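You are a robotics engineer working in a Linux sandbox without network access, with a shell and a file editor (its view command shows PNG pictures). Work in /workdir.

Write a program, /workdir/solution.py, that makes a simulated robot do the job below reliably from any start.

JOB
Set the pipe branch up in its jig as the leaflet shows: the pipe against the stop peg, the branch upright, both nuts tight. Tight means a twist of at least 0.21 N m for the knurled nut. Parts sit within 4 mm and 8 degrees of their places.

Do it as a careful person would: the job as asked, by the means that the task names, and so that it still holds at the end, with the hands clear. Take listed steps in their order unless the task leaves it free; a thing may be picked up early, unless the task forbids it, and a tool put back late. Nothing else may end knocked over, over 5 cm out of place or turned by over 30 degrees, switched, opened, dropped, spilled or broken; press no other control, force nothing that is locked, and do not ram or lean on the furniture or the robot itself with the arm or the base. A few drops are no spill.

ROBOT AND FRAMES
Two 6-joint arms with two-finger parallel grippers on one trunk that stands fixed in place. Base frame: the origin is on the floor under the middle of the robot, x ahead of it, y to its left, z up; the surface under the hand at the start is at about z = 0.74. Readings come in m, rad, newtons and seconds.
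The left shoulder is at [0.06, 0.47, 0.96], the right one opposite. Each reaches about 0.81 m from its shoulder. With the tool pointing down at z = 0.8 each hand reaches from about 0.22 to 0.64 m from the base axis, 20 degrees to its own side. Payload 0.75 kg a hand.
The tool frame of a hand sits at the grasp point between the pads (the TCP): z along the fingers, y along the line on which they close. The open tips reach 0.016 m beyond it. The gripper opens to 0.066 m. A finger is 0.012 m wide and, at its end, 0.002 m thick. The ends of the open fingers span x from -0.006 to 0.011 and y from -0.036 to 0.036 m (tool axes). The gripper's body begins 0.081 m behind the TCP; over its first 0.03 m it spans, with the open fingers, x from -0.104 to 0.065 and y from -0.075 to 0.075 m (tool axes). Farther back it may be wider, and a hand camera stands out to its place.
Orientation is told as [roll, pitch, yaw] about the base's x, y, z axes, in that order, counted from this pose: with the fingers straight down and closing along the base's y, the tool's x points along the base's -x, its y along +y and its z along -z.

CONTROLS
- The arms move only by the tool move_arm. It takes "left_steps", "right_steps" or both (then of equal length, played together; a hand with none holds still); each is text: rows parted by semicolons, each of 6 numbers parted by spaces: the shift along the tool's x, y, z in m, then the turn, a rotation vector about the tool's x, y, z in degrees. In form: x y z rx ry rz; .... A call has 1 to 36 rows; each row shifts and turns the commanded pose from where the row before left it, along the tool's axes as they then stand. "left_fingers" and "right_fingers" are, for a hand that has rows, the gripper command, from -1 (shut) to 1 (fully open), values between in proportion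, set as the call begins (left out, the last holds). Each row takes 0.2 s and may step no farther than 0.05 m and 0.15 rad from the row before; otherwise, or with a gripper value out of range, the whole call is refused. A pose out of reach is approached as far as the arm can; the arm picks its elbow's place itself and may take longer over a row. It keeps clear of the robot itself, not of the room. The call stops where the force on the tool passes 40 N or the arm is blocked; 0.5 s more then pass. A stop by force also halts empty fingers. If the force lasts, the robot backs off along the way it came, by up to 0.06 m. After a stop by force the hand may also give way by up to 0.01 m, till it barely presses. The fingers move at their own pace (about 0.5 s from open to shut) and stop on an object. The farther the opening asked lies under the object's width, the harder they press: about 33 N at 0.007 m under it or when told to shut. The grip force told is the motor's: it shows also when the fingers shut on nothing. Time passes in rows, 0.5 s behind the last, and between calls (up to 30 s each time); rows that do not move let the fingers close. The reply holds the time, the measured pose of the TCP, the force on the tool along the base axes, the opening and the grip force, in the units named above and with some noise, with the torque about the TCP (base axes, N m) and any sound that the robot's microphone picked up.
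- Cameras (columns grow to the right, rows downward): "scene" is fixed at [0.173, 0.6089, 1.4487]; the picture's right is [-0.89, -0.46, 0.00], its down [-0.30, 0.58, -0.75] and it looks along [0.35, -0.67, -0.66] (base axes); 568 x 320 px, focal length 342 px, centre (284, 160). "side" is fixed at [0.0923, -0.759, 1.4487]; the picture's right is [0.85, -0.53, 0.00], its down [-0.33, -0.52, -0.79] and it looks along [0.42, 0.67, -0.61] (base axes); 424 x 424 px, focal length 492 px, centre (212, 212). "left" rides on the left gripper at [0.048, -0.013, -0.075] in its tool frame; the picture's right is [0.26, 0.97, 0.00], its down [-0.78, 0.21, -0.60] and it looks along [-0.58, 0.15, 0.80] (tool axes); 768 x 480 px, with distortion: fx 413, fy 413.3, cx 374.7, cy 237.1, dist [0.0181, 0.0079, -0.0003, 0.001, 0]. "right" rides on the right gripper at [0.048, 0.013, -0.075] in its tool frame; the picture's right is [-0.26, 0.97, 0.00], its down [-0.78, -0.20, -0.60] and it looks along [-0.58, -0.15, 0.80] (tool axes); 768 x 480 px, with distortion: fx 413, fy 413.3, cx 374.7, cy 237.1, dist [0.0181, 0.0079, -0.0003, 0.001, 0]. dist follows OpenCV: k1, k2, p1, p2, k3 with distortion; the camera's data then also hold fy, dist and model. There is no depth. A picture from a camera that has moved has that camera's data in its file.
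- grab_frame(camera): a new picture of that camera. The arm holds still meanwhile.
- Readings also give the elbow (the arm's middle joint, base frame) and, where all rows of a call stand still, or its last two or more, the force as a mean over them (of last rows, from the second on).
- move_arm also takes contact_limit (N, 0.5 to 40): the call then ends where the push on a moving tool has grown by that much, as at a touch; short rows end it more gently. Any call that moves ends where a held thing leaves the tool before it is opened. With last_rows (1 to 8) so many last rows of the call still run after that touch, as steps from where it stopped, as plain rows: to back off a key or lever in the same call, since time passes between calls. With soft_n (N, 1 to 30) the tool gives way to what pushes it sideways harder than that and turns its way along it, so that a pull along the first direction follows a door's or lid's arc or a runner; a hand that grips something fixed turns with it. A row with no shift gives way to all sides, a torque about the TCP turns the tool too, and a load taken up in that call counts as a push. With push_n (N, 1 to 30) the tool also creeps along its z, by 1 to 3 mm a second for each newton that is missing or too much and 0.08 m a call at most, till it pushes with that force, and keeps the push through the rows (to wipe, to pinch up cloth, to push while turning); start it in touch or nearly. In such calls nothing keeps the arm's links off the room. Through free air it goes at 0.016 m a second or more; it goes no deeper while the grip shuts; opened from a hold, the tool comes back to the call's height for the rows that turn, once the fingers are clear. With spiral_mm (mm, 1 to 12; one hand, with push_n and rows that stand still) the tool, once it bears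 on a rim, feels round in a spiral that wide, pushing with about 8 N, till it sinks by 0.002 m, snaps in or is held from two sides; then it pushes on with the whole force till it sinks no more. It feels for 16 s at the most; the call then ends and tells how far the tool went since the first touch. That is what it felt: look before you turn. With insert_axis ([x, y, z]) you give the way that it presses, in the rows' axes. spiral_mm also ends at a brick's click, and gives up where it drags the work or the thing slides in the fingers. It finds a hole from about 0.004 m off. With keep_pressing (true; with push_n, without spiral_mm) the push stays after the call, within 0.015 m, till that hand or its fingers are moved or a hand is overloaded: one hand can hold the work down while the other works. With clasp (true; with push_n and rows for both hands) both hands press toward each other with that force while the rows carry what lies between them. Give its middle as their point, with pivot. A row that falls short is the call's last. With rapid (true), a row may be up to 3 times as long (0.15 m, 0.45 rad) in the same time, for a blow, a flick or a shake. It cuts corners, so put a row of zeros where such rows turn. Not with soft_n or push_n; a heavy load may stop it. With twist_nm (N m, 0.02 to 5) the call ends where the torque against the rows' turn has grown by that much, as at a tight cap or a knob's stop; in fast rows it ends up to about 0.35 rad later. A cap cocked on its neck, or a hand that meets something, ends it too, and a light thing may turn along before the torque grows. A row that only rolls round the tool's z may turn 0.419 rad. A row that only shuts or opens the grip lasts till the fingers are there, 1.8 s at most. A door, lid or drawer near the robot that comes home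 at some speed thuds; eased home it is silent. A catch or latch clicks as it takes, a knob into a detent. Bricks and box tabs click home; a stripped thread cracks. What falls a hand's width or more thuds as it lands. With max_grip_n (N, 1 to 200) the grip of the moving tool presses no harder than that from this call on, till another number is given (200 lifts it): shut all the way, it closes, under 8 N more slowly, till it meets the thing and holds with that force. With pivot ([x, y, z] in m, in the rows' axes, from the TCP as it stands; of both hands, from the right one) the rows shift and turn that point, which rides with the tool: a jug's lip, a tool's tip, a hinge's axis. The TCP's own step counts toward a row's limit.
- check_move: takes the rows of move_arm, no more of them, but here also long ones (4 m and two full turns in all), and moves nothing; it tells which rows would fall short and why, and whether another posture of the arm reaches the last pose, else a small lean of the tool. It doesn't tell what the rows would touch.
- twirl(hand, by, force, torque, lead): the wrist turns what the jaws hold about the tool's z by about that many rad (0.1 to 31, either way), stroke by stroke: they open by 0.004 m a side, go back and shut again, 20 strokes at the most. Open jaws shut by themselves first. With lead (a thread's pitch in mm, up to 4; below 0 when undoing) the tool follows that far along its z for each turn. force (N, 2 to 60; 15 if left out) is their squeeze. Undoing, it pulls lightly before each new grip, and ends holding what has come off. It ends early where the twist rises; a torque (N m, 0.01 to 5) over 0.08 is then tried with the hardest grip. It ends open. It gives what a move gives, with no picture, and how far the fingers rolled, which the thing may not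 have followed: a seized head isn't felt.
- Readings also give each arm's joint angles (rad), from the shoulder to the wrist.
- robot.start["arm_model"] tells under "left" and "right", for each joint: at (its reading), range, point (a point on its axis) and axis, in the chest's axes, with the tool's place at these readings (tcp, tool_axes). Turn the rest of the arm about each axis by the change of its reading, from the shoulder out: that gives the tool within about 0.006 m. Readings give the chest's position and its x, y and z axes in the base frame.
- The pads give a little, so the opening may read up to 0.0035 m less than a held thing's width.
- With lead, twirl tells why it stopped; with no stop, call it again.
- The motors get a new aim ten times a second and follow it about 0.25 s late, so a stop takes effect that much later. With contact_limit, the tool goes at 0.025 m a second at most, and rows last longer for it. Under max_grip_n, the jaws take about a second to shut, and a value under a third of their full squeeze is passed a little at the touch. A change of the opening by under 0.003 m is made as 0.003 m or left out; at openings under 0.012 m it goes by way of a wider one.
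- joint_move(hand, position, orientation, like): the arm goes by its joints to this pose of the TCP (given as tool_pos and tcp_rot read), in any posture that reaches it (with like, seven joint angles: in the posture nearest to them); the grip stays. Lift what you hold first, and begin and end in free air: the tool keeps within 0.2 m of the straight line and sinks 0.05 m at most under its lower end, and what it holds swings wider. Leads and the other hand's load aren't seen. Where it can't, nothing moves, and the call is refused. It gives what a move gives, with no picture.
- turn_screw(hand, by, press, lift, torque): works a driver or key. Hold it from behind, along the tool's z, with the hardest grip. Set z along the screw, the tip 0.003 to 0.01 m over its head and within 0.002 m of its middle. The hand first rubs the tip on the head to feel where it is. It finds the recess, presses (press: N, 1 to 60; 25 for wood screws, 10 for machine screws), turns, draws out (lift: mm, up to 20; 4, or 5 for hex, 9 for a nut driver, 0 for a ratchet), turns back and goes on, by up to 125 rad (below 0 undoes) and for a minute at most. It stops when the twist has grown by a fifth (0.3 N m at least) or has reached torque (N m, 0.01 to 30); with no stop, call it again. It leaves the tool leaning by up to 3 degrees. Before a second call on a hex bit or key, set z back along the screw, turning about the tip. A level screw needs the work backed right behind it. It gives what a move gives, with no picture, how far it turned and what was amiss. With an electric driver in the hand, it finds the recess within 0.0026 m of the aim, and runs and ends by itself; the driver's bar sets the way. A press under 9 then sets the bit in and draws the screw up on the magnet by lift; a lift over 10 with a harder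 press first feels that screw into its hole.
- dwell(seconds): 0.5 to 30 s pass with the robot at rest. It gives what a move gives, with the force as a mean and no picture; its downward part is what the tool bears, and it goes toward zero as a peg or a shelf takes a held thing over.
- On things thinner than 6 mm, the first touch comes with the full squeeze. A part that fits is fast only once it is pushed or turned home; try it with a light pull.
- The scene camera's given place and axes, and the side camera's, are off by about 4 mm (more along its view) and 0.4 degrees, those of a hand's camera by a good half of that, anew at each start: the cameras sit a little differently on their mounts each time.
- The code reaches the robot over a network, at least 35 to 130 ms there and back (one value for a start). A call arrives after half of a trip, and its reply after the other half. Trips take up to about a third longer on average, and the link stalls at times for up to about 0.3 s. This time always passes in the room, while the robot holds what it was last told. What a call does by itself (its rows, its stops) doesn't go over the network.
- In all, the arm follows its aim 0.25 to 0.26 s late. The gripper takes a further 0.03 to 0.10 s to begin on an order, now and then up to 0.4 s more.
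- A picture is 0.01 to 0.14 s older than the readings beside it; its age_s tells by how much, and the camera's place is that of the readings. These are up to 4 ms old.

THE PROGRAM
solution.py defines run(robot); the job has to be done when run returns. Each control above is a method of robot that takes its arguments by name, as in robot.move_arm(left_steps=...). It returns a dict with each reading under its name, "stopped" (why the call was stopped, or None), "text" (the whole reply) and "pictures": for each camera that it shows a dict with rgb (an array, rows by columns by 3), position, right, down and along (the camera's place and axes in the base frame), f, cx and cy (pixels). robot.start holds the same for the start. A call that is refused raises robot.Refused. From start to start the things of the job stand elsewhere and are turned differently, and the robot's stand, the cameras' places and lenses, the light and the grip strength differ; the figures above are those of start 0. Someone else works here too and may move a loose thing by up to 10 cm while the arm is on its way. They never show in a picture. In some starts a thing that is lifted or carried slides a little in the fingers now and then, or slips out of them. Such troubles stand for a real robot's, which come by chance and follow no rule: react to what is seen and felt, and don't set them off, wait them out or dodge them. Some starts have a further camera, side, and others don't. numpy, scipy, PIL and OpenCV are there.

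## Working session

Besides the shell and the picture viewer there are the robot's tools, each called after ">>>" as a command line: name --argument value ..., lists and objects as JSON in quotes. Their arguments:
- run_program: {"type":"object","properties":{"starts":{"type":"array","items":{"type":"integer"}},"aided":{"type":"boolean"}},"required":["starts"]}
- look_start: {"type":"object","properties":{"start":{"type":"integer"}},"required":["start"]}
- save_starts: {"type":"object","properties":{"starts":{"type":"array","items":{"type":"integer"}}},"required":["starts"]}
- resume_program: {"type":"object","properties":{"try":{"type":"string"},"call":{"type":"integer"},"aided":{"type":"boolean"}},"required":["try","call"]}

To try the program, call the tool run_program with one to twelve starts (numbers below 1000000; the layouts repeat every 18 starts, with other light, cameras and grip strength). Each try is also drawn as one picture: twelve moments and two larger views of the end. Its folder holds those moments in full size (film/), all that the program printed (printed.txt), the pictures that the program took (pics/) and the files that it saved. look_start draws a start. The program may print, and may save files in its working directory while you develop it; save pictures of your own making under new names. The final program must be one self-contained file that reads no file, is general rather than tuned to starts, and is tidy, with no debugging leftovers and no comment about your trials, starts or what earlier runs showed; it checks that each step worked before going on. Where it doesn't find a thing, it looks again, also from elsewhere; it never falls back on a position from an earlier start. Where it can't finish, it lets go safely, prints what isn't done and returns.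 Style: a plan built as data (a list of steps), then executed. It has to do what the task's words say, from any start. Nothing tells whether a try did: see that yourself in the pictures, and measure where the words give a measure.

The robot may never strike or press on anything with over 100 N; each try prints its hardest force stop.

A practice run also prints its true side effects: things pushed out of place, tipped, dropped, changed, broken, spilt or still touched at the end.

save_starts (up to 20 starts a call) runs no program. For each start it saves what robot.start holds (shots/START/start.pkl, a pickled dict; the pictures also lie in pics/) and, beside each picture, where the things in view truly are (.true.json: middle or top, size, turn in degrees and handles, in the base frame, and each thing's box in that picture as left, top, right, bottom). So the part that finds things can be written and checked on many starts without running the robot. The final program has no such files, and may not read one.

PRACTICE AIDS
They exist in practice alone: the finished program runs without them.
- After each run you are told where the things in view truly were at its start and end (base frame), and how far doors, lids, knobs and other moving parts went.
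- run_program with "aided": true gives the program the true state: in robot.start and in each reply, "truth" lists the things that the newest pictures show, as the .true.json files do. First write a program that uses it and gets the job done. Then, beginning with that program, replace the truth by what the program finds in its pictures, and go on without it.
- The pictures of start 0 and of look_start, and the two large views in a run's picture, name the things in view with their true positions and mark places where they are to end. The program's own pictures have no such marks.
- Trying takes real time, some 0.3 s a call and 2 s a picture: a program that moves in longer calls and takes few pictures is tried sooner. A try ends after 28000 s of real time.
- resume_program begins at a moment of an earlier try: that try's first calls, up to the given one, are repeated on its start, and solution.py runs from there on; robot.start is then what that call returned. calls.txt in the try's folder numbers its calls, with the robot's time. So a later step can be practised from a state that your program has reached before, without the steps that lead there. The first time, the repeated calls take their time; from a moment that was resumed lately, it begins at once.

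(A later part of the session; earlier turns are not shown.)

```bash
cd /workdir; cat src/50_search.py src/60_plan.py
```

```text
# ---------------------------------------------------------------- finding things by their colour

# Colours are told against the table's wood, as Picture.colours gives them.
HUES = {"wood": (0, 0), "orange": (0.56, -0.55), "red": (0.9, 0.28), "grey": (-0.16, 0.3), "brass": (0.07, -0.42),
        "blue": (-0.6, 0.74), "brown": (0.15, -0.06)}
TINTS = {"orange": ("orange", -3, 3), "red": ("red", -3, 3), "brass": ("brass", -3, 3), "blue": ("blue", -3, 3),
         "grey": ("grey", -3, 0.25), "dark": ("grey", -3, -0.2), "light": ("grey", -0.55, 3), "wood": ("wood", -3, 3)}
WORK_AREA = np.array([[-0.27, -0.54], [0.33, 0.48]])


def wood_colour(views):
    colours = np.vstack([v.picture.colours[::4, ::4][v.picture.open_view[::4, ::4] > 0] for v in views])
    return np.median(colours[(colours[:, 0] - colours[:, 1] > 0.25) & (colours[:, 2] > 3.7)], axis=0)


def tinted(view, tint):
    """How far each pixel of a view has a tint."""
    hue, darkest, lightest = TINTS[tint]
    colours = view.picture.colours - view.arm.wood.astype(np.float32)
    near = {name: 1 / ((colours[..., 0] - a) ** 2 + (colours[..., 1] - b) ** 2 + 0.003) ** 3
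            for name, (a, b) in HUES.items()}
    shade = np.clip(np.minimum(colours[..., 2] - darkest, lightest - colours[..., 2]) / 0.3 + 0.5, 0, 1)
    return near[hue] / sum(near.values()) * shade


class Stain:
    """How much of a tint a set of views shows at points of the world, but for known bodies."""

    def __init__(self, views, tint, known=(), trim=1):
        self.views, self.masks = views, []
        for view in views:
            seen = view.picture.open_view.copy()
            for shape, at in known:
                pixels = view.picture.project(carry(inverse(view.camera) @ at, shape.skin))
                if pixels.min() > -1e4:
                    outline = cv2.convexHull(np.rint(pixels).astype(np.int32))
                    cv2.fillConvexPoly(seen, outline, 0)
                    cv2.polylines(seen, [outline], True, 0, 9)
            mask = cv2.erode(tinted(view, tint), np.ones((trim, trim), np.uint8))
            self.masks.append(np.dstack([mask * seen, seen]).astype(np.float32))

    def counts(self, points):
        """For each point, how many views show the tint there and how many show the point at all."""
        total = 0
        for view, mask in zip(self.views, self.masks):
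            pixels = view.picture.project(carry(inverse(view.camera), points)).astype(np.float32)
            total = total + cv2.remap(mask, pixels, None, cv2.INTER_NEAREST)
        return total[..., 0], total[..., 1]

    def share(self, points):
        showing, seen = self.counts(points)
        return showing / (seen + 0.2)


def laid(spots, points):
    """The points as they lie at each of the spots (x, y, heading)."""
    c, s = np.cos(spots[:, 2:]), np.sin(spots[:, 2:])
    x, y, z = points.T
    return np.stack([spots[:, :1] + c * x - s * y, spots[:, 1:2] + s * x + c * y, z + 0 * c], -1)


def climb(score, spots, reach, count):
    """Takes the best spots that lie apart and improves each by trial; returns them with their scores."""
    rng = np.random.default_rng(0)
    picked = []
    for spot in spots[np.argsort(-score(spots))[:300]]:
        if len(picked) < count and all(np.hypot(*(spot - other)[:2]) > 2.5 * reach[0] for other in picked):
            picked.append(spot)
    picked = np.array(picked)
    for width in (1, 0.7, 0.5, 0.3, 0.2):
        trials = picked[:, None] + width * np.vstack([np.zeros(3), rng.normal(size=(24, 3))]) * reach
        scores = score(trials.reshape(-1, 3)).reshape(len(picked), -1)
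        picked = trials[np.arange(len(picked)), scores.argmax(1)]
    return picked, scores.max(1)


def plate_step(view):
    """The step that lays the jig's plate over the blue patch in a view, and how well it then covers it."""
    stain = Stain([view], "blue")
    top = JIG.skin[np.abs(JIG.skin[:, 2] - PLATE_TOP * MM) < 1.5 * MM]
    top = some(top, 250)

    def score(spots):
        blue, seen = stain.counts(laid(spots, top))
        return (2 * blue - seen).mean(1)

    spots = np.random.default_rng(0).uniform(-1, 1, (3000, 3)) * [0.15, 0.2, 0.25]
    spots, scores = climb(score, spots, np.array([0.012, 0.012, 0.08]), 4)
    x, y, angle = spots[scores.argmax()]
    return np.array([x, y, 0, 0, 0, angle]), scores.max()


def table_grid(area, step):
    return np.stack(np.meshgrid(*(np.arange(a, b, step) for a, b in area.T), indexing="ij"), -1)


def likely_poses(stain, kind, rest, area, count):
    """Poses in the area at which the tint fills the part, resting like this, and ends round it."""
    inside, halo = some(carry(rest, kind.shape.skin), 60), carry(rest, kind.shape.halo)
    halo = some(halo[halo[:, 2] > inside[:, 2].min()], 60)

    def score(spots):
        return stain.share(laid(spots, inside)).mean(1) - stain.share(laid(spots, halo)).mean(1)

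    middle = carry(rest, kind.shape.middle)
    cells = table_grid(area, 6 * MM)
    cells = some(cells[stain.share(np.dstack([cells, np.full(cells.shape[:2], middle[2])])) > 0.4], 500)
    if not len(cells):
        return []
    headings = np.arange(1 if lean(rest) % np.pi < 0.1 and np.ptp(kind.shape.box[:, :2], axis=0).std() < MM else 12)
    spots = np.array([(*(cell - carry(rot_z(a), middle)[:2]), a) for cell in cells for a in headings * 30 * DEG])
    spots, scores = climb(score, spots, np.array([0.005, 0.005, 0.15 * (len(headings) > 1)]), count)
    return [(value, shift(x, y) @ rot_z(angle) @ rest) for (x, y, angle), value in zip(spots, scores)]


# ---------------------------------------------------------------- what stands on the table

MAP_AREA = np.array([[-0.33, -0.66], [0.45, 0.6]])
CELL = 3 * MM
CELLS = table_grid(MAP_AREA, CELL)


class Ground:
    """A map of how high things stand on the table."""

    def __init__(self, heights):
        self.heights, self.widened = heights.astype(np.float32), {}

    @staticmethod
    def cells(points):
        index = np.rint((points[..., :2] - MAP_AREA[0]) / CELL).astype(int)
        return tuple(np.clip(index[..., k], 0, CELLS.shape[k] - 1) for k in (0, 1))

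    @classmethod
    def of_bodies(cls, bodies):
        heights = np.zeros(CELLS.shape[:2])
        for shape, at in bodies:
            points = carry(at, shape.skin)
            np.maximum.at(heights, cls.cells(points), points[:, 2])
        return cls(heights)

    @classmethod
    def of_views(cls, views, known, top=0.27):
        """Whatever is not table in any view is taken to stand there, as high as that goes on."""
        bare = Stain(views, "wood", known, trim=5)
        heights = np.zeros(CELLS.shape[:2])
        standing = np.ones(heights.shape, bool)
        for z in np.r_[np.arange(0.002, 0.06, 0.005), np.arange(0.06, top, 0.015)]:
            if not standing.any():
                break
            points = np.c_[CELLS[standing], np.full(standing.sum(), z)]
            points = np.resize(points, (len(points) // 1000 + 1, 1000, 3))
            free, seen = (c.ravel()[:standing.sum()] for c in bare.counts(points))
            standing[standing] = (free < 0.5 + 0.1 * seen) & (seen > (0.5 if z < 0.1 else -1))
            heights[standing] = z
        return cls(cv2.medianBlur(heights.astype(np.float32), 3))

    def wider(self, margin):
        if margin not in self.widened:
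            size = 2 * round(margin / CELL) + 1
            self.widened[margin] = cv2.dilate(self.heights, cv2.getStructuringElement(cv2.MORPH_ELLIPSE, (size, size)))
        return self.widened[margin]

    def plus(self, other):
        return Ground(np.maximum(self.heights, other.heights))

    def without(self, body):
        return Ground(self.heights * (Ground.of_bodies([body]).wider(12 * MM) == 0))

    def depth(self, points, margin):
        """How deep the lowest of each row of points lies in the ground, widened by a margin."""
        return (self.wider(margin)[self.cells(points)] - points[..., 2]).max(-1)


# ---------------------------------------------------------------- choosing grips

STAND_OFF = 0.07        # how far the hand stands back from a grip when it looks
TRANSFER = 4.0          # the cost of picking a part up and putting it down


def opening_for(width, skew=0.0):
    return min(width / np.cos(skew) + 14 * MM + 16 * MM * abs(np.tan(skew)), WIDEST)


def askew(hands, skew):
    """The hands turned about the upright through their pinch."""
    turned = rot_z(skew) @ hands
    turned[..., :3, 3] += ((hands - turned) @ PINCH)[..., :3, 3]
    return turned


def placed(poses, points):
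    return points @ np.swapaxes(poses[:, :3, :3], 1, 2) + poses[:, None, :3, 3]


def crowding(hands, opening, known, seen):
    """The cost of the hand's nearness to known bodies and to whatever else was seen; infinite for a clash."""
    fingers, body = placed(hands, finger_points(opening)), placed(hands, HAND_POINTS)
    clash = (known.depth(fingers, 3 * MM) > -1.2 * MM) | (known.depth(body, 9 * MM) > -5 * MM)
    cost = np.where(clash, np.inf, 0)
    for ground, points, margin, above, weight in ((known, fingers, 6, 1, 1), (known, body, 21, 20, 1.5),
                                                  (seen, fingers, 0, 0, 3), (seen, fingers, 6, 0, 1),
                                                  (seen, body, 9, 5, 3), (seen, body, 21, 20, 1)):
        cost += weight * np.clip((ground.depth(points, margin * MM) / MM + above) / (above + 10), 0, 1.5)
    return cost


def hand_costs(arm, hands, opening, known, seen, rise):
    """What it costs to grip with the hand at each pose, from where it also has to back off and rise."""
    cost = np.full(len(hands), np.inf)
    tilt, roll = np.arccos(np.clip(-hands[:, 2, 2], -1, 1)), np.abs(np.arcsin(np.clip(hands[:, 2, 1], -1, 1)))
    open_ = np.flatnonzero((tilt < 58 * DEG) & (roll < 36 * DEG))
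    hands = hands[open_]
    room = np.min([arm.room(h) for h in (hands, hands @ shift(z=-STAND_OFF), shift(z=rise) @ hands)], axis=0)
    open_, hands, room = open_[room > 0], hands[room > 0], room[room > 0]
    if len(open_):
        cost[open_] = ((tilt[open_] / (40 * DEG)) ** 2 + (roll[open_] / (22 * DEG)) ** 2
                       + 2 * np.clip(1 - room / 0.25, 0, 1) ** 2 + 0.15 * np.abs(arm.joints_for(hands)[:, 5])
                       + crowding(hands, opening, known, seen))
    return cost


@dataclass
class Halt:
    """A pose at which a part may be picked up or put down, and what is round it."""
    at: np.ndarray
    known: Ground
    seen: Ground
    rise: float = 0.04
    sweep: int = 0          # through how many twins the hand has to turn on from there, clockwise
    cost: float = 0.0
    skew: float = 0.0       # how far the open fingers stand askew of the part, which they turn square as they shut

    def grip_costs(self, arm, kind):
        """Costs by twin and grip."""
        hands = askew(self.at @ kind.twins[:, None] @ kind.grips, self.skew)
        costs = np.full(hands.shape[:2], np.inf)
        for width in set(kind.widths):
            these, opening = kind.widths == width, opening_for(width, self.skew)
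            if opening > width / np.cos(self.skew) + 7 * MM + 16 * MM * abs(np.tan(self.skew)):
                found = hand_costs(arm, hands[:, these].reshape(-1, 4, 4), opening, self.known, self.seen, self.rise)
                costs[:, these] = found.reshape(len(kind.twins), -1) + kind.costs[these] / 2
        return np.max([np.roll(costs, k, axis=0) for k in range(self.sweep + 1)], axis=0) + self.cost


@dataclass
class Transfer:
    """One arm takes a part by a grip, given in the part's frame, from one halt to another, where it lies at goal."""
    arm: Arm
    grip: np.ndarray
    width: float
    start: Halt
    end: Halt
    goal: np.ndarray
    cost: float


def first_transfer(arms, kind, starts, end, between=(), shunned=(), direct=True):
    """The first move of the cheapest way from one of the halts starts to the halt end; None if there is no way."""
    halts = [end, *between]
    taking, giving = (np.array([[halt.grip_costs(arm, kind) for arm in arms] for halt in group], np.float32)
                      for group in (starts, halts))
    for hand in shunned:
        apart = np.abs(starts[0].at @ kind.twins[:, None] @ kind.grips - hand)
        taking += 5 * ((apart[..., :3, :3].max((2, 3)) < 0.3) & (apart[..., :3, 3].max(2) < 8 * MM))
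    costs = giving.min(2)
    remaining = np.where(np.arange(len(halts)) == 0, 0, np.inf)
    for _ in range(6):
        onward = (remaining[:, None, None] + costs).min(0)
        remaining[1:] = TRANSFER + (costs[1:] + onward).min((1, 2), initial=np.inf)
    remaining[0] = 0 if direct else np.inf
    total = taking.min(2)[:, None] + costs + remaining[:, None, None]
    if np.isinf(total.min()):
        return None
    start, halt, arm, grip = np.unravel_index(total.argmin(), total.shape)
    taken, given = (kind.twins[c[arm, :, grip].argmin()] for c in (taking[start], giving[halt]))
    return Transfer(arms[arm], taken @ kind.grips[grip], kind.widths[grip], starts[start], halts[halt],
                    halts[halt].at @ given @ inverse(taken), float(total.min()))
```

```bash
cd /workdir; cat src/70_bench.py
```

```text
# ---------------------------------------------------------------- the bench: getting about and finding things

TABLE_HEIGHT = 0.74
# Points of the table, in the base frame, that the left hand looks at; the right takes their mirror images.
SURVEY = [(0.36, 0.2), (0.33, 0.0), (0.55, 0.0), (0.62, 0.2), (0.58, 0.42), (0.42, 0.45), (0.28, 0.38)]
SIGHT = unit(np.array([0, -0.27, 1]))       # a line of sight that the fingers leave free, in the camera's frame
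FRONT = np.array([[-0.24, -0.3], [-0.1, 0.3]])      # the strip before the jig where parts are handed over


class GiveUp(Exception):
    """The job cannot be finished."""


class Part:
    """A part, and what is believed of its pose: in the world, or in the hand that holds it."""

    def __init__(self, kind, belief):
        self.kind, self.guess = kind, belief.add(np.eye(4), doubt(1, 1))
        self.holder = None
        self.found = self.lost = False

    @property
    def at(self):
        return self.guess.value if self.holder is None else self.holder.hand @ self.guess.value

    @property
    def body(self):
        return self.kind.shape, self.at


def lying_doubt(kind, at, scale=1.0):
    """How far a part that was spotted by its colour may be from that pose."""
    if kind is PIPE:
        return scale ** 2 * doubt([5, 3, 5], [10, 3, 2])
    level = inverse(at) @ shift(*carry(at, kind.shape.middle))
    return scale ** 2 * doubt([3, 3, 1], [0.7, 0.7, 7], level)


class Bench:
    """Both arms, and what they have seen of the table."""

    def __init__(self, robot):
        self.robot, self.belief = robot, Belief()
        self.base = self.belief.add(shift(-0.5, 0.02, -TABLE_HEIGHT), doubt([50, 60, 3], [0.3, 0.3, 2]))
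        self.arms = [Arm(robot, name, self.belief, self.base) for name in ("right", "left")]
        self.active = None
        self.fitted = []            # the parts that sit in the jig
        self.overview = []          # the views of the last survey
        self.spent = []             # (kind, place) of leads from it that have been followed
        self.clutter = Ground.of_bodies([])
        self.jig = Ground.of_bodies(self.bodies())

    def bodies(self, but=None):
        return [(JIG, np.eye(4))] + [part.body for part in self.fitted if part is not but]

    # getting about

    def park(self, arm):
        home = self.base.value @ shift(*arm.shoulder[:2], 1.1) @ shift(0.2) @ TOOL_DOWN
        self.go(arm, home)

    def use(self, arm):
        if self.active not in (None, arm):
            self.park(self.active)
        self.active = arm

    def travel(self, arm, goal, fingers=None):
        self.use(arm)
        self.go(arm, goal, fingers)

    def go(self, arm, goal, fingers=None):
        """Takes the hand to a pose by the lowest way that is clear."""
        ground = self.clutter.plus(self.jig)
        points = [HAND_POINTS, finger_points(arm.opening)]
        if arm.load:
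            points.append(carry(arm.load.guess.value, some(arm.load.kind.shape.skin, 150)))
        end = arm.joints_for(goal)
        if np.isnan(end).any():
            raise Trouble("the place is out of reach")
        ways = []
        for height, reach in ((0, 1), (0.1, 0.58), (0.14, 0.57), (0.18, 0.55), (0.24, 0.48), (0.32, 0.35)):
            stops = [q for q in (self.raised(arm, h, height, reach) for h in (arm.hand, goal))
                     if height and not np.isnan(q).any()] + [end]
            hands = np.array([arm.hand_at(q) for q in (arm.joints, *arm.path_through(stops))])
            swept = placed(hands, np.vstack(points))
            depth = np.array([ground.depth(swept, margin * MM) for margin in (0, 9, 18)])
            gone = np.r_[0, np.cumsum(np.linalg.norm(np.diff(hands[:, :3, 3], axis=0), axis=1))]
            allowed = np.maximum(depth[:, :1] - 0.4 * gone, depth[:, -1:] - 0.4 * (gone[-1] - gone))
            ways.append(((depth - np.maximum(allowed, -0.03)).max(), stops))
            if ways[-1][0] < 4 * MM:
                break
        arm.swing(min(ways, key=lambda way: way[0])[1], fingers=fingers)

    def raised(self, arm, hand, height, reach):
        """The joints with the hand at least so high and its wrist at most so far from the shoulder."""
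        hand = shift(z=max(height - hand[2, 3], 0)) @ hand
        out = carry(hand, -HAND * UP) - carry(self.base.value, arm.shoulder)
        excess = np.hypot(*out[:2]) - np.sqrt(max(reach ** 2 - out[2] ** 2, 0.04))
        return arm.joints_for(shift(*-max(excess, 0) * unit(out[:2])) @ hand)

    # looking

    def snap(self, arm):
        return View(arm, self.robot.grab_frame(camera=arm.name)["pictures"][arm.name])

    def look(self, arm, *parts):
        """Takes a picture and learns from the jig and from these parts; returns their fits."""
        view = self.snap(arm)
        others = [part for part in (*self.fitted, arm.load, *parts) if part]
        view.check_jig([part.body for part in dict.fromkeys(others)])
        return [view.check_part(part, [(JIG, np.eye(4))] + [p.body for p in dict.fromkeys(others) if p is not part], 3)
                for part in parts]

    def viewpoint(self, arm, target, distance, tilt, aside):
        """The pose, nearest to a wanted tilt and bearing, from which the camera looks at a point."""
        spot = carry(arm.mount.value, distance * SIGHT)
        bearing = np.arctan2(*(target - carry(self.base.value, arm.shoulder))[1::-1])
        choices = np.array(list(product(np.arange(-20, 60, 4), np.arange(-80, 81, 10)))) * DEG
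        hands = np.array([shift(*target) @ rot_z(bearing + b) @ rot_y(-t) @ TOOL_DOWN @ shift(*-spot)
                          for t, b in choices])
        points = placed(hands, np.vstack([HAND_POINTS, finger_points(WIDEST)]))
        cost = (np.abs(choices - [tilt, aside]) @ [1, 0.6] + 10 * (arm.room(hands) < 0.04)
                + 10 * (self.jig.depth(points, 21 * MM) > -0.025)
                + 10 * np.clip(self.clutter.depth(points, 21 * MM) + 0.025, 0, 0.2))
        return hands[cost.argmin()], cost.min()

    def overlook(self, arm, target, distance, tilt, aside):
        hand, cost = self.viewpoint(arm, target, distance, tilt, aside)
        if cost > 10:
            return []
        self.travel(arm, hand, WIDEST)
        view = self.snap(arm)
        view.check_mount()
        return [view]

    def study(self, target, distance, tilt=10 * DEG, asides=(-35 * DEG, 35 * DEG)):
        """Views of a point from several sides, by the arm that is best placed."""
        arm = min(self.arms, key=lambda a: sum(self.viewpoint(a, target, distance, tilt, b)[1] for b in asides)
                  - 0.5 * (a is self.active))
        views = []
        for aside in asides:
            for view in self.overlook(arm, target, distance, tilt, aside):
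                view.check_jig([part.body for part in self.fitted])
                views.append(view)
        return views

    def calibrate(self, views):
        """Learns from views of the jig where one arm's camera truly is; tells whether they then agree."""
        screens = [part.body for part in self.fitted]
        covers = [plate_step(view.resume())[1] for view in views]
        views = [views[k] for k in np.argsort(covers)[::-1] if covers[k] > 0.25]
        unsure = self.belief.cov.copy()
        for view in views:
            if view.resume().discover_jig(plate_step(view)[0]).good:
                view.check_jig(screens)
        self.belief.cov = unsure
        return sum(view.resume().check_jig(screens).good for view in views) >= max(2, 0.6 * len(views))

    def survey(self, aside=0.0):
        """Looks the whole table over with both hands; tells whether both have found their bearings."""
        self.overview, self.spent = [], []
        for arm in sorted(self.arms, key=lambda a: a is not self.active):
            targets = carry(self.base.value, [(x, -arm.sign * y, TABLE_HEIGHT) for x, y in SURVEY])
            views = [view for target in targets for view in self.overlook(arm, target, 0.43, -20 * DEG, aside)]
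            if not arm.calibrated:
                arm.wood = wood_colour(views)
                arm.calibrated = self.calibrate(views)
            self.overview += views
        for view in self.overview:
            view.resume().check_jig([part.body for part in self.fitted], 3)
        self.clutter = Ground.of_views(self.overview, self.bodies())
        return all(arm.calibrated for arm in self.arms)

    # finding parts

    def leads(self, kind, views, area, rests):
        """Likely poses of a kind of part, the best first."""
        stain = Stain(views, kind.tint, [part.body for part in self.fitted])
        found = [lead for rest in rests for lead in likely_poses(stain, kind, rest, area, 10)]
        return [at for score, at in sorted(found, key=lambda lead: -lead[0]) if score > 0.3]

    def identify(self, part, views, at, scale=1.0):
        """Fits a part to the views near a pose, telling its lookalikes apart; tells whether it is there."""
        kind, screens = part.kind, self.bodies()

        def settle(at, scale):
            self.belief.reset(part.guess, at, lying_doubt(kind, at, scale))
            return [view.resume().check_part(part, screens, 2) for view in views]

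        fits = settle(at, scale)
        if len(kind.lookalikes) > 1:
            poses = part.at @ kind.lookalikes
            scores = [sum(view.try_pose(kind.shape, p, lying_doubt(kind, p, 0.7), screens).score for view in views)
                      for p in poses]
            fits = settle(poses[np.argmax(scores)], 0.7)
        fits = [found for found in fits if found.count >= 20]
        return bool(fits) and np.average([f.support for f in fits], weights=[f.count for f in fits]) > 0.42

    def inspect(self, part, lead):
        """Looks closely at a lead; returns the views if they show the part."""
        kind = part.kind
        middle = carry(lead, kind.shape.middle)
        views = self.study(middle, 0.26)
        area = middle[:2] + np.array([[-0.03], [0.03]])
        rest = shift(*-lead[:2, 3]) @ lead
        for at in ([lead, *self.leads(kind, views, area, [rest])[:2]] if views else []):
            if self.identify(part, views, at):
                return views
        return None

    def unfollowed(self, kind, rests):
        """The best leads from the last survey that have not been followed yet."""
        followed = len(self.spent)
        for lead in self.leads(kind, self.overview, WORK_AREA, rests):
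            place = lead[:3, 3]
            if len(self.spent) < followed + 3 and not any(k is kind and np.linalg.norm(place - other) < 0.02
                                                          for k, other in self.spent):
                self.spent.append((kind, place))
                yield lead

    def search(self, part):
        """Leads from ever wider searches."""
        kind = part.kind
        if not part.found:
            yield from self.unfollowed(kind, kind.rests[:1])
        else:
            last = part.at
            if not part.lost:
                yield last
            middle = carry(last, kind.shape.middle) * [1, 1, 0]
            views = self.study(middle, 0.38, -10 * DEG, np.array([-45, 0, 45]) * DEG)
            yield from self.leads(kind, views, middle[:2] + np.array([[-0.16], [0.16]]), kind.rests)[:3]
        for aside in (0, 35 * DEG):
            self.survey(aside)
            yield from self.unfollowed(kind, kind.rests)

    def find(self, part):
        """Locates a loose part; returns close views of it."""
        for lead in self.search(part):
            views = self.inspect(part, lead)
            if views:
                part.found, part.lost = True, False
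                return views
        raise GiveUp(f"no {part.kind.name} is to be seen")
```

```bash
cd /workdir; cat src/80_work.py src/90_run.py
```

```text
# ---------------------------------------------------------------- handling parts

# The spiral along which the hand's command feels for a hole.
FEELING = np.array([(k > 0) * (1.4 + 0.14 * k) * MM * carry(rot_z(k * 55 * DEG), (1, 0, 0)) for k in range(24)])
SKEWS = np.array([-50, -35, -20, 20, 35, 50]) * DEG
PITCH = 1.25 * MM
TIGHT = 0.42        # N m as read: what the job asks, and a margin for the friction in the arm's own joints


@dataclass
class Step:
    """One part of the leaflet: its place on the jig, and how it goes there."""
    name: str
    kind: Kind
    place: np.ndarray
    entry: float = 0        # from how far above its landing it is guided, in mm
    on: str = None          # the loose part that guides it
    landing: tuple = (0, 0, 0)      # where it is set down, in mm from its place
    finish: str = None      # what is done with it there before the hand lets go
    sweep: int = 0          # see Halt


class Fitter(Bench):
    """Takes parts from the table to their places."""

    def __init__(self, robot, plan):
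        super().__init__(robot)
        self.steps = {step.name: step for step in plan}
        self.parts = {step.name: Part(step.kind, self.belief) for step in plan}

    def seat(self, step):
        """A step's place, moved with the mouth of the part that guides it."""
        if not step.on or self.parts[step.on] not in self.fitted:
            return step.place
        mouth = step.place[:3, 3] + step.entry * MM * UP
        moved = carry(self.parts[step.on].at @ inverse(self.steps[step.on].place), mouth * UP)
        return shift(*(moved - mouth) * [1, 1, 0]) @ step.place

    # planning

    def resting_places(self, step, around):
        """Halts at which a part can be put down to take it by another grip or with the other hand."""
        kind, ground = step.kind, around.plus(self.jig)
        if kind is PIPE:
            return [Halt(at_mm(*step.landing) @ step.place @ roll, self.jig, around, 0.03) for roll in ROLLS[1:]]
        spots = table_grid(FRONT, 0.02).reshape(-1, 2)
        free = cv2.distanceTransform((ground.heights < 4 * MM).astype(np.uint8), cv2.DIST_L2, 5) * CELL
        room = np.minimum(free[Ground.cells(spots)], 0.09)
        middle = carry(self.base.value, (0.36, 0, 0))[:2]
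        halts = []
        for wanted in (middle, middle + (-0.04, -0.12), middle + (-0.04, 0.12)):
            spot = spots[(np.linalg.norm(spots - wanted, axis=1) - 3 * room).argmin()]
            for number, rest in enumerate(kind.rests):
                centred = shift(*-carry(rest, kind.shape.middle)[:2]) @ rest
                turned = 1 if kind.round and lean(rest) % np.pi < 0.1 else 12
                for at in shift(*spot) @ turns(turned) @ centred:
                    if ground.depth(carry(at, kind.shape.skin), 15 * MM) < 2 * MM:
                        halts.append(Halt(at, self.jig, around, cost=0.5 + 2 * (number > 0)))
        return halts

    def choose(self, part, step, views, shunned, direct=True):
        """The next transfer on a part's way to its place, and whether it ends there."""
        near = Ground.of_views(views, self.bodies() + [part.body], top=0.06)
        around = self.clutter.without(part.body).plus(near)
        starts = [Halt(part.at, self.jig, around)]
        end = Halt(self.seat(step), self.jig, self.clutter.without(part.body),
                   (step.entry + step.landing[2]) * MM + 0.02, step.sweep)
        transfer = first_transfer(self.arms, part.kind, starts, end, (), shunned, direct)
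        if transfer is None or transfer.cost > TRANSFER + 2:
            if not part.kind.round:
                starts += [Halt(part.at, self.jig, around, cost=3 + 4 * abs(skew), skew=skew) for skew in SKEWS]
            transfer = first_transfer(self.arms, part.kind, starts, end, self.resting_places(step, around), shunned,
                                      direct)
        if transfer is None:
            raise Trouble(f"no hand can take the {step.name} to its place")
        return transfer, transfer.end is end

    def hemmed_in(self, step):
        """Whether a step's part stands where the parts that go in before it will bar the way to it."""
        earlier = takewhile(lambda other: other is not step, self.steps.values())
        later_jig = self.jig.plus(Ground.of_bodies([(other.kind.shape, other.place) for other in earlier]))
        if sum(other.kind is step.kind for other in self.steps.values()) > 1:
            return False
        for lead in self.leads(step.kind, self.overview, WORK_AREA, step.kind.rests[:1])[:1]:
            seen = self.clutter.without((step.kind.shape, lead))
            now, then = (min(Halt(lead, jig, seen).grip_costs(arm, step.kind).min() for arm in self.arms)
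                         for jig in (self.jig, later_jig))
            return then > min(now + 2.5, 20) and now != then or np.isinf(then) and lead[0, 3] > 0
        return False

    # picking up

    def pick(self, part, transfer):
        arm, grip, skew = transfer.arm, transfer.grip, transfer.start.skew
        self.travel(arm, askew(part.at @ grip, skew) @ shift(z=-STAND_OFF), opening_for(transfer.width, skew))
        for back in (0.03, None):
            self.belief.fade(part.guess, 1, lying_doubt(part.kind, part.at, 0.2))
            if not self.look(arm, part)[0].good:
                part.lost = True
                raise Trouble(f"the {part.kind.name} is no longer where it was")
            hand = askew(part.at @ grip, skew)
            if back:
                arm.glide(hand @ shift(z=-back))
        if not arm.creep(hand, PINCH[:3, 3], -hand[:3, 2], 1.1 * MM):
            raise Trouble(f"something is in the way of the {arm.name} hand")
        slip = step_of(inverse(arm.hand @ PINCH) @ hand @ PINCH) * [1, 0, 1, 0, 1, 0]
        arm.width = transfer.width
        arm.set_fingers(0)
        if not arm.gripping:
            raise Trouble(f"the fingers did not close on the {part.kind.name}")
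        self.clutter = self.clutter.without(part.body)
        held = PINCH @ nudge(slip) @ inverse(grip @ PINCH)
        unsure = doubt([1.2, 0.4, 1.2], [1.5, 2.5, 1.5], inverse(held) @ PINCH) + doubt([8 * abs(skew), 0, 0], 0)
        self.belief.reset(part.guess, held, unsure)
        part.holder, arm.load = arm, part
        arm.glide(shift(z=transfer.start.rise) @ arm.hand, pace=0.01)
        self.check_load(arm)

    def sees_load(self, arm, *others):
        """Learns anew how the part sits in the fingers, where it may have slid, and where other parts are."""
        part = arm.load
        pinch = inverse(part.guess.value) @ PINCH
        for other in others:
            self.belief.fade(other.guess, 1, doubt([1, 1, 0.2], 1.5))
        self.belief.fade(part.guess, 1, doubt([0.5, 0.1, 0.5], [0.3, 1, 0.3], pinch))
        if self.look(arm, *others, part)[-1].support > 0.42:
            return True
        self.belief.fade(part.guess, 1, doubt([4, 0.3, 4], [2, 10, 2], pinch))
        return self.look(arm, part)[0].good

    def check_load(self, arm, *others):
        if not (arm.gripping and self.sees_load(arm, *others)):
            raise Trouble(f"the {arm.load.kind.name} is not to be seen in the fingers")

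    # putting down

    def bring(self, arm, goal, entry, base=()):
        """Brings the load to just above where it begins to engage; goal() is the pose at which it is to end."""
        part = arm.load

        def hand(height, way):
            return shift(*(entry - MM) * UP + (height + MM) * way) @ goal() @ inverse(part.guess.value)

        self.travel(arm, hand(0.026, UP))
        for height in (0.01, 0.003):
            self.check_load(arm, *base)
            foot = part.guess.value[:3, 3]
            way = arm.arc(foot)
            if not arm.creep(hand(height, way), foot, way, 0.4 * MM + (0.06 if entry else 0.3) * height):
                raise Trouble(f"the {part.kind.name} met something on its way down")

    def sink(self, arm, goal, entry, feel=True):
        """Lowers the load till it bears; where it hangs above its goal, feels round for the way in."""
        foot = arm.load.guess.value[:3, 3]
        shifts, felt, stirs = 5, 0, 0
        for _ in range(80):
            way = (goal - arm.load.at)[:3, 3]
            height, aside = -way[2], way * [1, 1, 0]
            guided, bearing = height < entry - 2.5 * MM, arm.force[2] > LIGHT
            if not arm.gripping or height < -6 * MM or (bearing and height < 2 * MM):
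                return
            if guided and felt:
                arm.inch(-FEELING[felt])
                felt = 0
            elif guided and arm.force[2] < (FIRM if feel else 1.5 * LIGHT):
                arm.inch(-np.clip(height, 2 * MM, 4 * MM) * UP)
            elif guided and stirs < (4 if feel else 2):
                stirs += 1
                arm.stir((1 + stirs) * MM)
            elif not guided and not bearing:
                aside += (height - entry + MM) * arm.arc(foot) * [1, 1, 0]
                arm.inch(0.7 * aside * (not felt and np.linalg.norm(aside) > 0.7 * MM), key=foot, dip=2 * MM)
            elif guided or not feel or felt == len(FEELING) - 1:
                return
            elif shifts and not felt and np.linalg.norm(aside) > 0.5 * MM:
                shifts -= 1
                arm.inch(aside)
            else:
                felt += 1
                arm.inch(FEELING[felt] - FEELING[felt - 1])

    def ease(self, arm):
        """Takes the push off what the hand bears on."""
        if arm.lag[2] < 2 * MM:
            arm.inch(np.zeros(3), dip=arm.lag[2] - 4 * MM)

    def unload(self, arm):
        part = arm.load
        if part:
            self.belief.reset(part.guess, part.at, doubt(1.2, 2))
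            part.holder = arm.load = None

    def let_go(self, arm):
        """Opens the fingers as far as there is room, and backs off."""
        self.ease(arm)
        self.unload(arm)
        ground, opening = self.jig.plus(self.clutter), opening_for(arm.width)
        wider = min(opening + 12 * MM, WIDEST)
        if ground.depth(carry(arm.hand, finger_points(wider)), 3 * MM) < -MM:
            opening = wider
        arm.set_fingers(max(opening, min(arm.opening + 10 * MM, WIDEST)))
        arm.glide(arm.hand @ shift(z=-0.03), pace=0.006)
        arm.glide(shift(z=0.01) @ arm.hand @ shift(z=-0.03))

    def set_down(self, arm, goal):
        part = arm.load
        self.bring(arm, lambda: goal, 0)
        self.sink(arm, goal, 0, feel=False)
        self.let_go(arm)
        if goal[2, 3] < PIPE_AXIS * MM / 2:
            self.clutter = self.clutter.plus(Ground.of_bodies([part.body]))

    def insert(self, part, step, transfer):
        arm, entry = transfer.arm, step.entry * MM
        twin = inverse(transfer.end.at) @ transfer.goal
        base = [self.parts[step.on]] if step.on else []

        def goal():
            return at_mm(*step.landing) @ self.seat(step) @ twin

        for _ in range(5 if base else 3):
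            self.bring(arm, goal, entry, base)
            self.sink(arm, goal(), entry, feel=entry > 0 and not base)
            self.sees_load(arm)
            height = (part.at - goal())[2, 3]
            if height < max(3 * MM, 0.45 * entry):
                break
            arm.glide(shift(z=entry + 0.02 - height) @ arm.hand, pace=0.004)
        else:
            raise Trouble(f"the {step.name} does not go into its place")
        if step.finish:
            getattr(self, step.finish)(part, step, transfer)
        self.let_go(arm)

    # finishing touches

    def slide(self, part, step, transfer):
        """Slides the load from its landing towards its place till it stops there."""
        way, stalled = -unit(np.array(step.landing, float)), 0
        for _ in range(20):
            before = part.at[:3, 3]
            transfer.arm.inch(1.2 * MM * way)
            stalled = stalled + 1 if (part.at[:3, 3] - before) @ way < 0.3 * MM else 0
            ahead = (step.place - part.at)[:3, 3] @ way
            if ahead < -1 * MM or (stalled >= 3 and ahead < 0.5 * MM):
                return

    def plumb(self, part, step, transfer):
        """Moves the load, and with it the loose parts under it, into the line of its place."""
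        self.ease(transfer.arm)
        for _ in range(6):
            aside = (step.place - part.at)[:3, 3] * [1, 1, 0]
            if np.linalg.norm(aside) < 0.9 * MM:
                return
            transfer.arm.inch(0.7 * unit(aside) * min(np.linalg.norm(aside), 2 * MM))

    def screw(self, part, step, transfer):
        """Turns a nut down its stud, stroke by stroke, till it is tight."""
        arm, axis = transfer.arm, step.place[:3, 3]
        stroke = -2 * np.pi * step.sweep / len(part.kind.twins)
        height, angle = part.at[2, 3] - axis[2], 0.0
        self.ease(arm)
        self.unload(arm)
        for count in range(90):
            hand = shift(z=height) @ transfer.goal @ transfer.grip
            if arm.circle(hand, axis, angle, 0, opening_for(transfer.width)):
                break
            if count % 3 == 0 or angle > 0.9 * stroke:
                self.belief.reset(part.guess, shift(z=height) @ step.place, doubt([0.3, 0.3, 1.5], [1, 1, 0]))
                if self.look(arm, part)[0].good:
                    height = part.at[2, 3] - axis[2]
            if np.linalg.norm(((hand - arm.hand) @ PINCH)[:2, 3]) > 2 * MM:
                arm.creep(hand, PINCH[:3, 3], UP, 1.5 * MM)
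            stopped = arm.circle(shift(z=-1.5 * MM) @ hand, axis, 0, stroke, 0, 0.015 if height > 1.5 * MM else 0.004,
                                 twist_nm=0.25)
            angle = heading(arm.hand @ inverse(hand))
            height += PITCH * angle / (2 * np.pi)
            if not arm.gripping:
                break
            if stopped and angle > 0.8 * stroke and height < 1.5 * MM and self.tighten(arm, axis):
                return
        raise Trouble(f"the {step.name} does not screw down")

    def tighten(self, arm, axis):
        """Winds the command on about an upright axis; tells whether the twist then grows till the nut is tight."""
        key = carry(inverse(arm.hand), axis * [1, 1, 0] + arm.hand[:3, 3] * UP)
        for _ in range(10):
            arm.inch(np.zeros(3), -1.2 * DEG * UP, key)
            if arm.moment[2] > TIGHT:
                arm.set_fingers(None)
                if arm.moment[2] > TIGHT:
                    return True
        return False

    # one step of the leaflet

    def sits(self, part, step):
        """Looks whether a part is in its place."""
        if not self.look(self.active, part)[0].good:
            views = self.study(self.seat(step)[:3, 3], 0.24)
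            if not self.identify(part, views, self.seat(step)):
                part.lost = True
                return False
        distance, angle = part.kind.misfit(part.at, step.place)
        return distance < 3 * MM and angle < 6 * DEG

    def free_hand(self, origin):
        """Frees the working hand after trouble; what it still holds goes back to where it was picked up."""
        arm = self.active
        with suppress(Trouble):
            arm.set_fingers(None)
        for _ in range(2):
            with suppress(Trouble):
                if arm.load and arm.gripping:
                    arm.glide(shift(z=0.03) @ arm.hand, pace=0.006)
                    return self.set_down(arm, origin)
        with suppress(Trouble):
            if arm.load and arm.gripping:
                self.sink(arm, shift(z=origin[2, 3] - arm.load.at[2, 3]) @ arm.load.at, 0.1, feel=False)
        if arm.load:
            arm.load.lost = True
        with suppress(Trouble):
            self.let_go(arm)

    def do(self, step, early=False):
        """Puts a step's part in its place, or, early, only where it can be had later."""
        part, shunned, trouble = self.parts[step.name], [], None
        for _ in range(14):
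            origin = None
            try:
                transfer, final = self.choose(part, step, self.find(part), shunned, not early)
                origin = part.at
                self.pick(part, transfer)
                if not final:
                    self.set_down(transfer.arm, transfer.goal)
                    if early:
                        return
                    continue
                self.insert(part, step, transfer)
                origin = None
                if self.sits(part, step):
                    self.fitted.append(part)
                    self.jig = Ground.of_bodies(self.bodies())
                    return
            except Trouble as error:
                trouble = error
                if origin is not None:
                    shunned.append(origin @ transfer.grip)
                    self.free_hand(origin)
        raise GiveUp(trouble or f"the {step.name} does not stay in its place")


# ---------------------------------------------------------------- the leaflet

STRAP_TOP = HEEL_TOP + 10.2
THREAD = 7.8        # how far above the strap a nut meets its thread
SADDLE_FOOT = PIPE_AXIS - SADDLE_AXIS
BRANCH_FOOT = SADDLE_FOOT + 18


def strap(name, y):
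    return Step(name, STRAP, at_mm(STUD_X - 2.5, y, HEEL_TOP + 0.4), STUD_TOP - HEEL_TOP)


def nut(name, y):
    return Step(name, NUT, at_mm(STUD_X, y, STRAP_TOP), STUD_TOP - STRAP_TOP - THREAD, landing=(0, 0, THREAD),
                finish="screw", sweep=5)


PLAN = [
    Step("right vee block", VEE, at_mm(0, -DOWEL_Y, PLATE_TOP), 15),
    Step("left vee block", VEE, at_mm(0, DOWEL_Y, PLATE_TOP), 15),
    Step("stop peg", PEG, at_mm(0, PEG_Y, PLATE_TOP - 14), 14),
    Step("pipe", PIPE, at_mm(0, -0.5, PIPE_AXIS) @ rot_z(90 * DEG), landing=(0, 5, 0), finish="slide"),
    Step("saddle", SADDLE, at_mm(0, -0.5, SADDLE_FOOT) @ rot_z(90 * DEG)),
    strap("right strap", -STUD_Y),
    strap("left strap", STUD_Y),
    nut("right nut", -STUD_Y),
    nut("left nut", STUD_Y),
    Step("branch pipe", BRANCH, at_mm(0, -0.5, BRANCH_FOOT), 12.6, on="saddle", finish="plumb"),
    Step("flange", FLANGE, at_mm(0, -0.5, BRANCH_FOOT + 48), 12, on="branch pipe", finish="plumb"),
]


def begin(fitter):
    for arm in fitter.arms:
        arm.settle()
        fitter.park(arm)
    if not any(fitter.survey(aside * DEG) for aside in (0, 35, -35)):
        raise GiveUp("the jig is not in sight")
    for step in PLAN:
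        if fitter.hemmed_in(step):
            fitter.do(step, early=True)


def run(robot):
    fitter = Fitter(robot, PLAN)
    begin(fitter)
    for step in PLAN:
        fitter.do(step)
```

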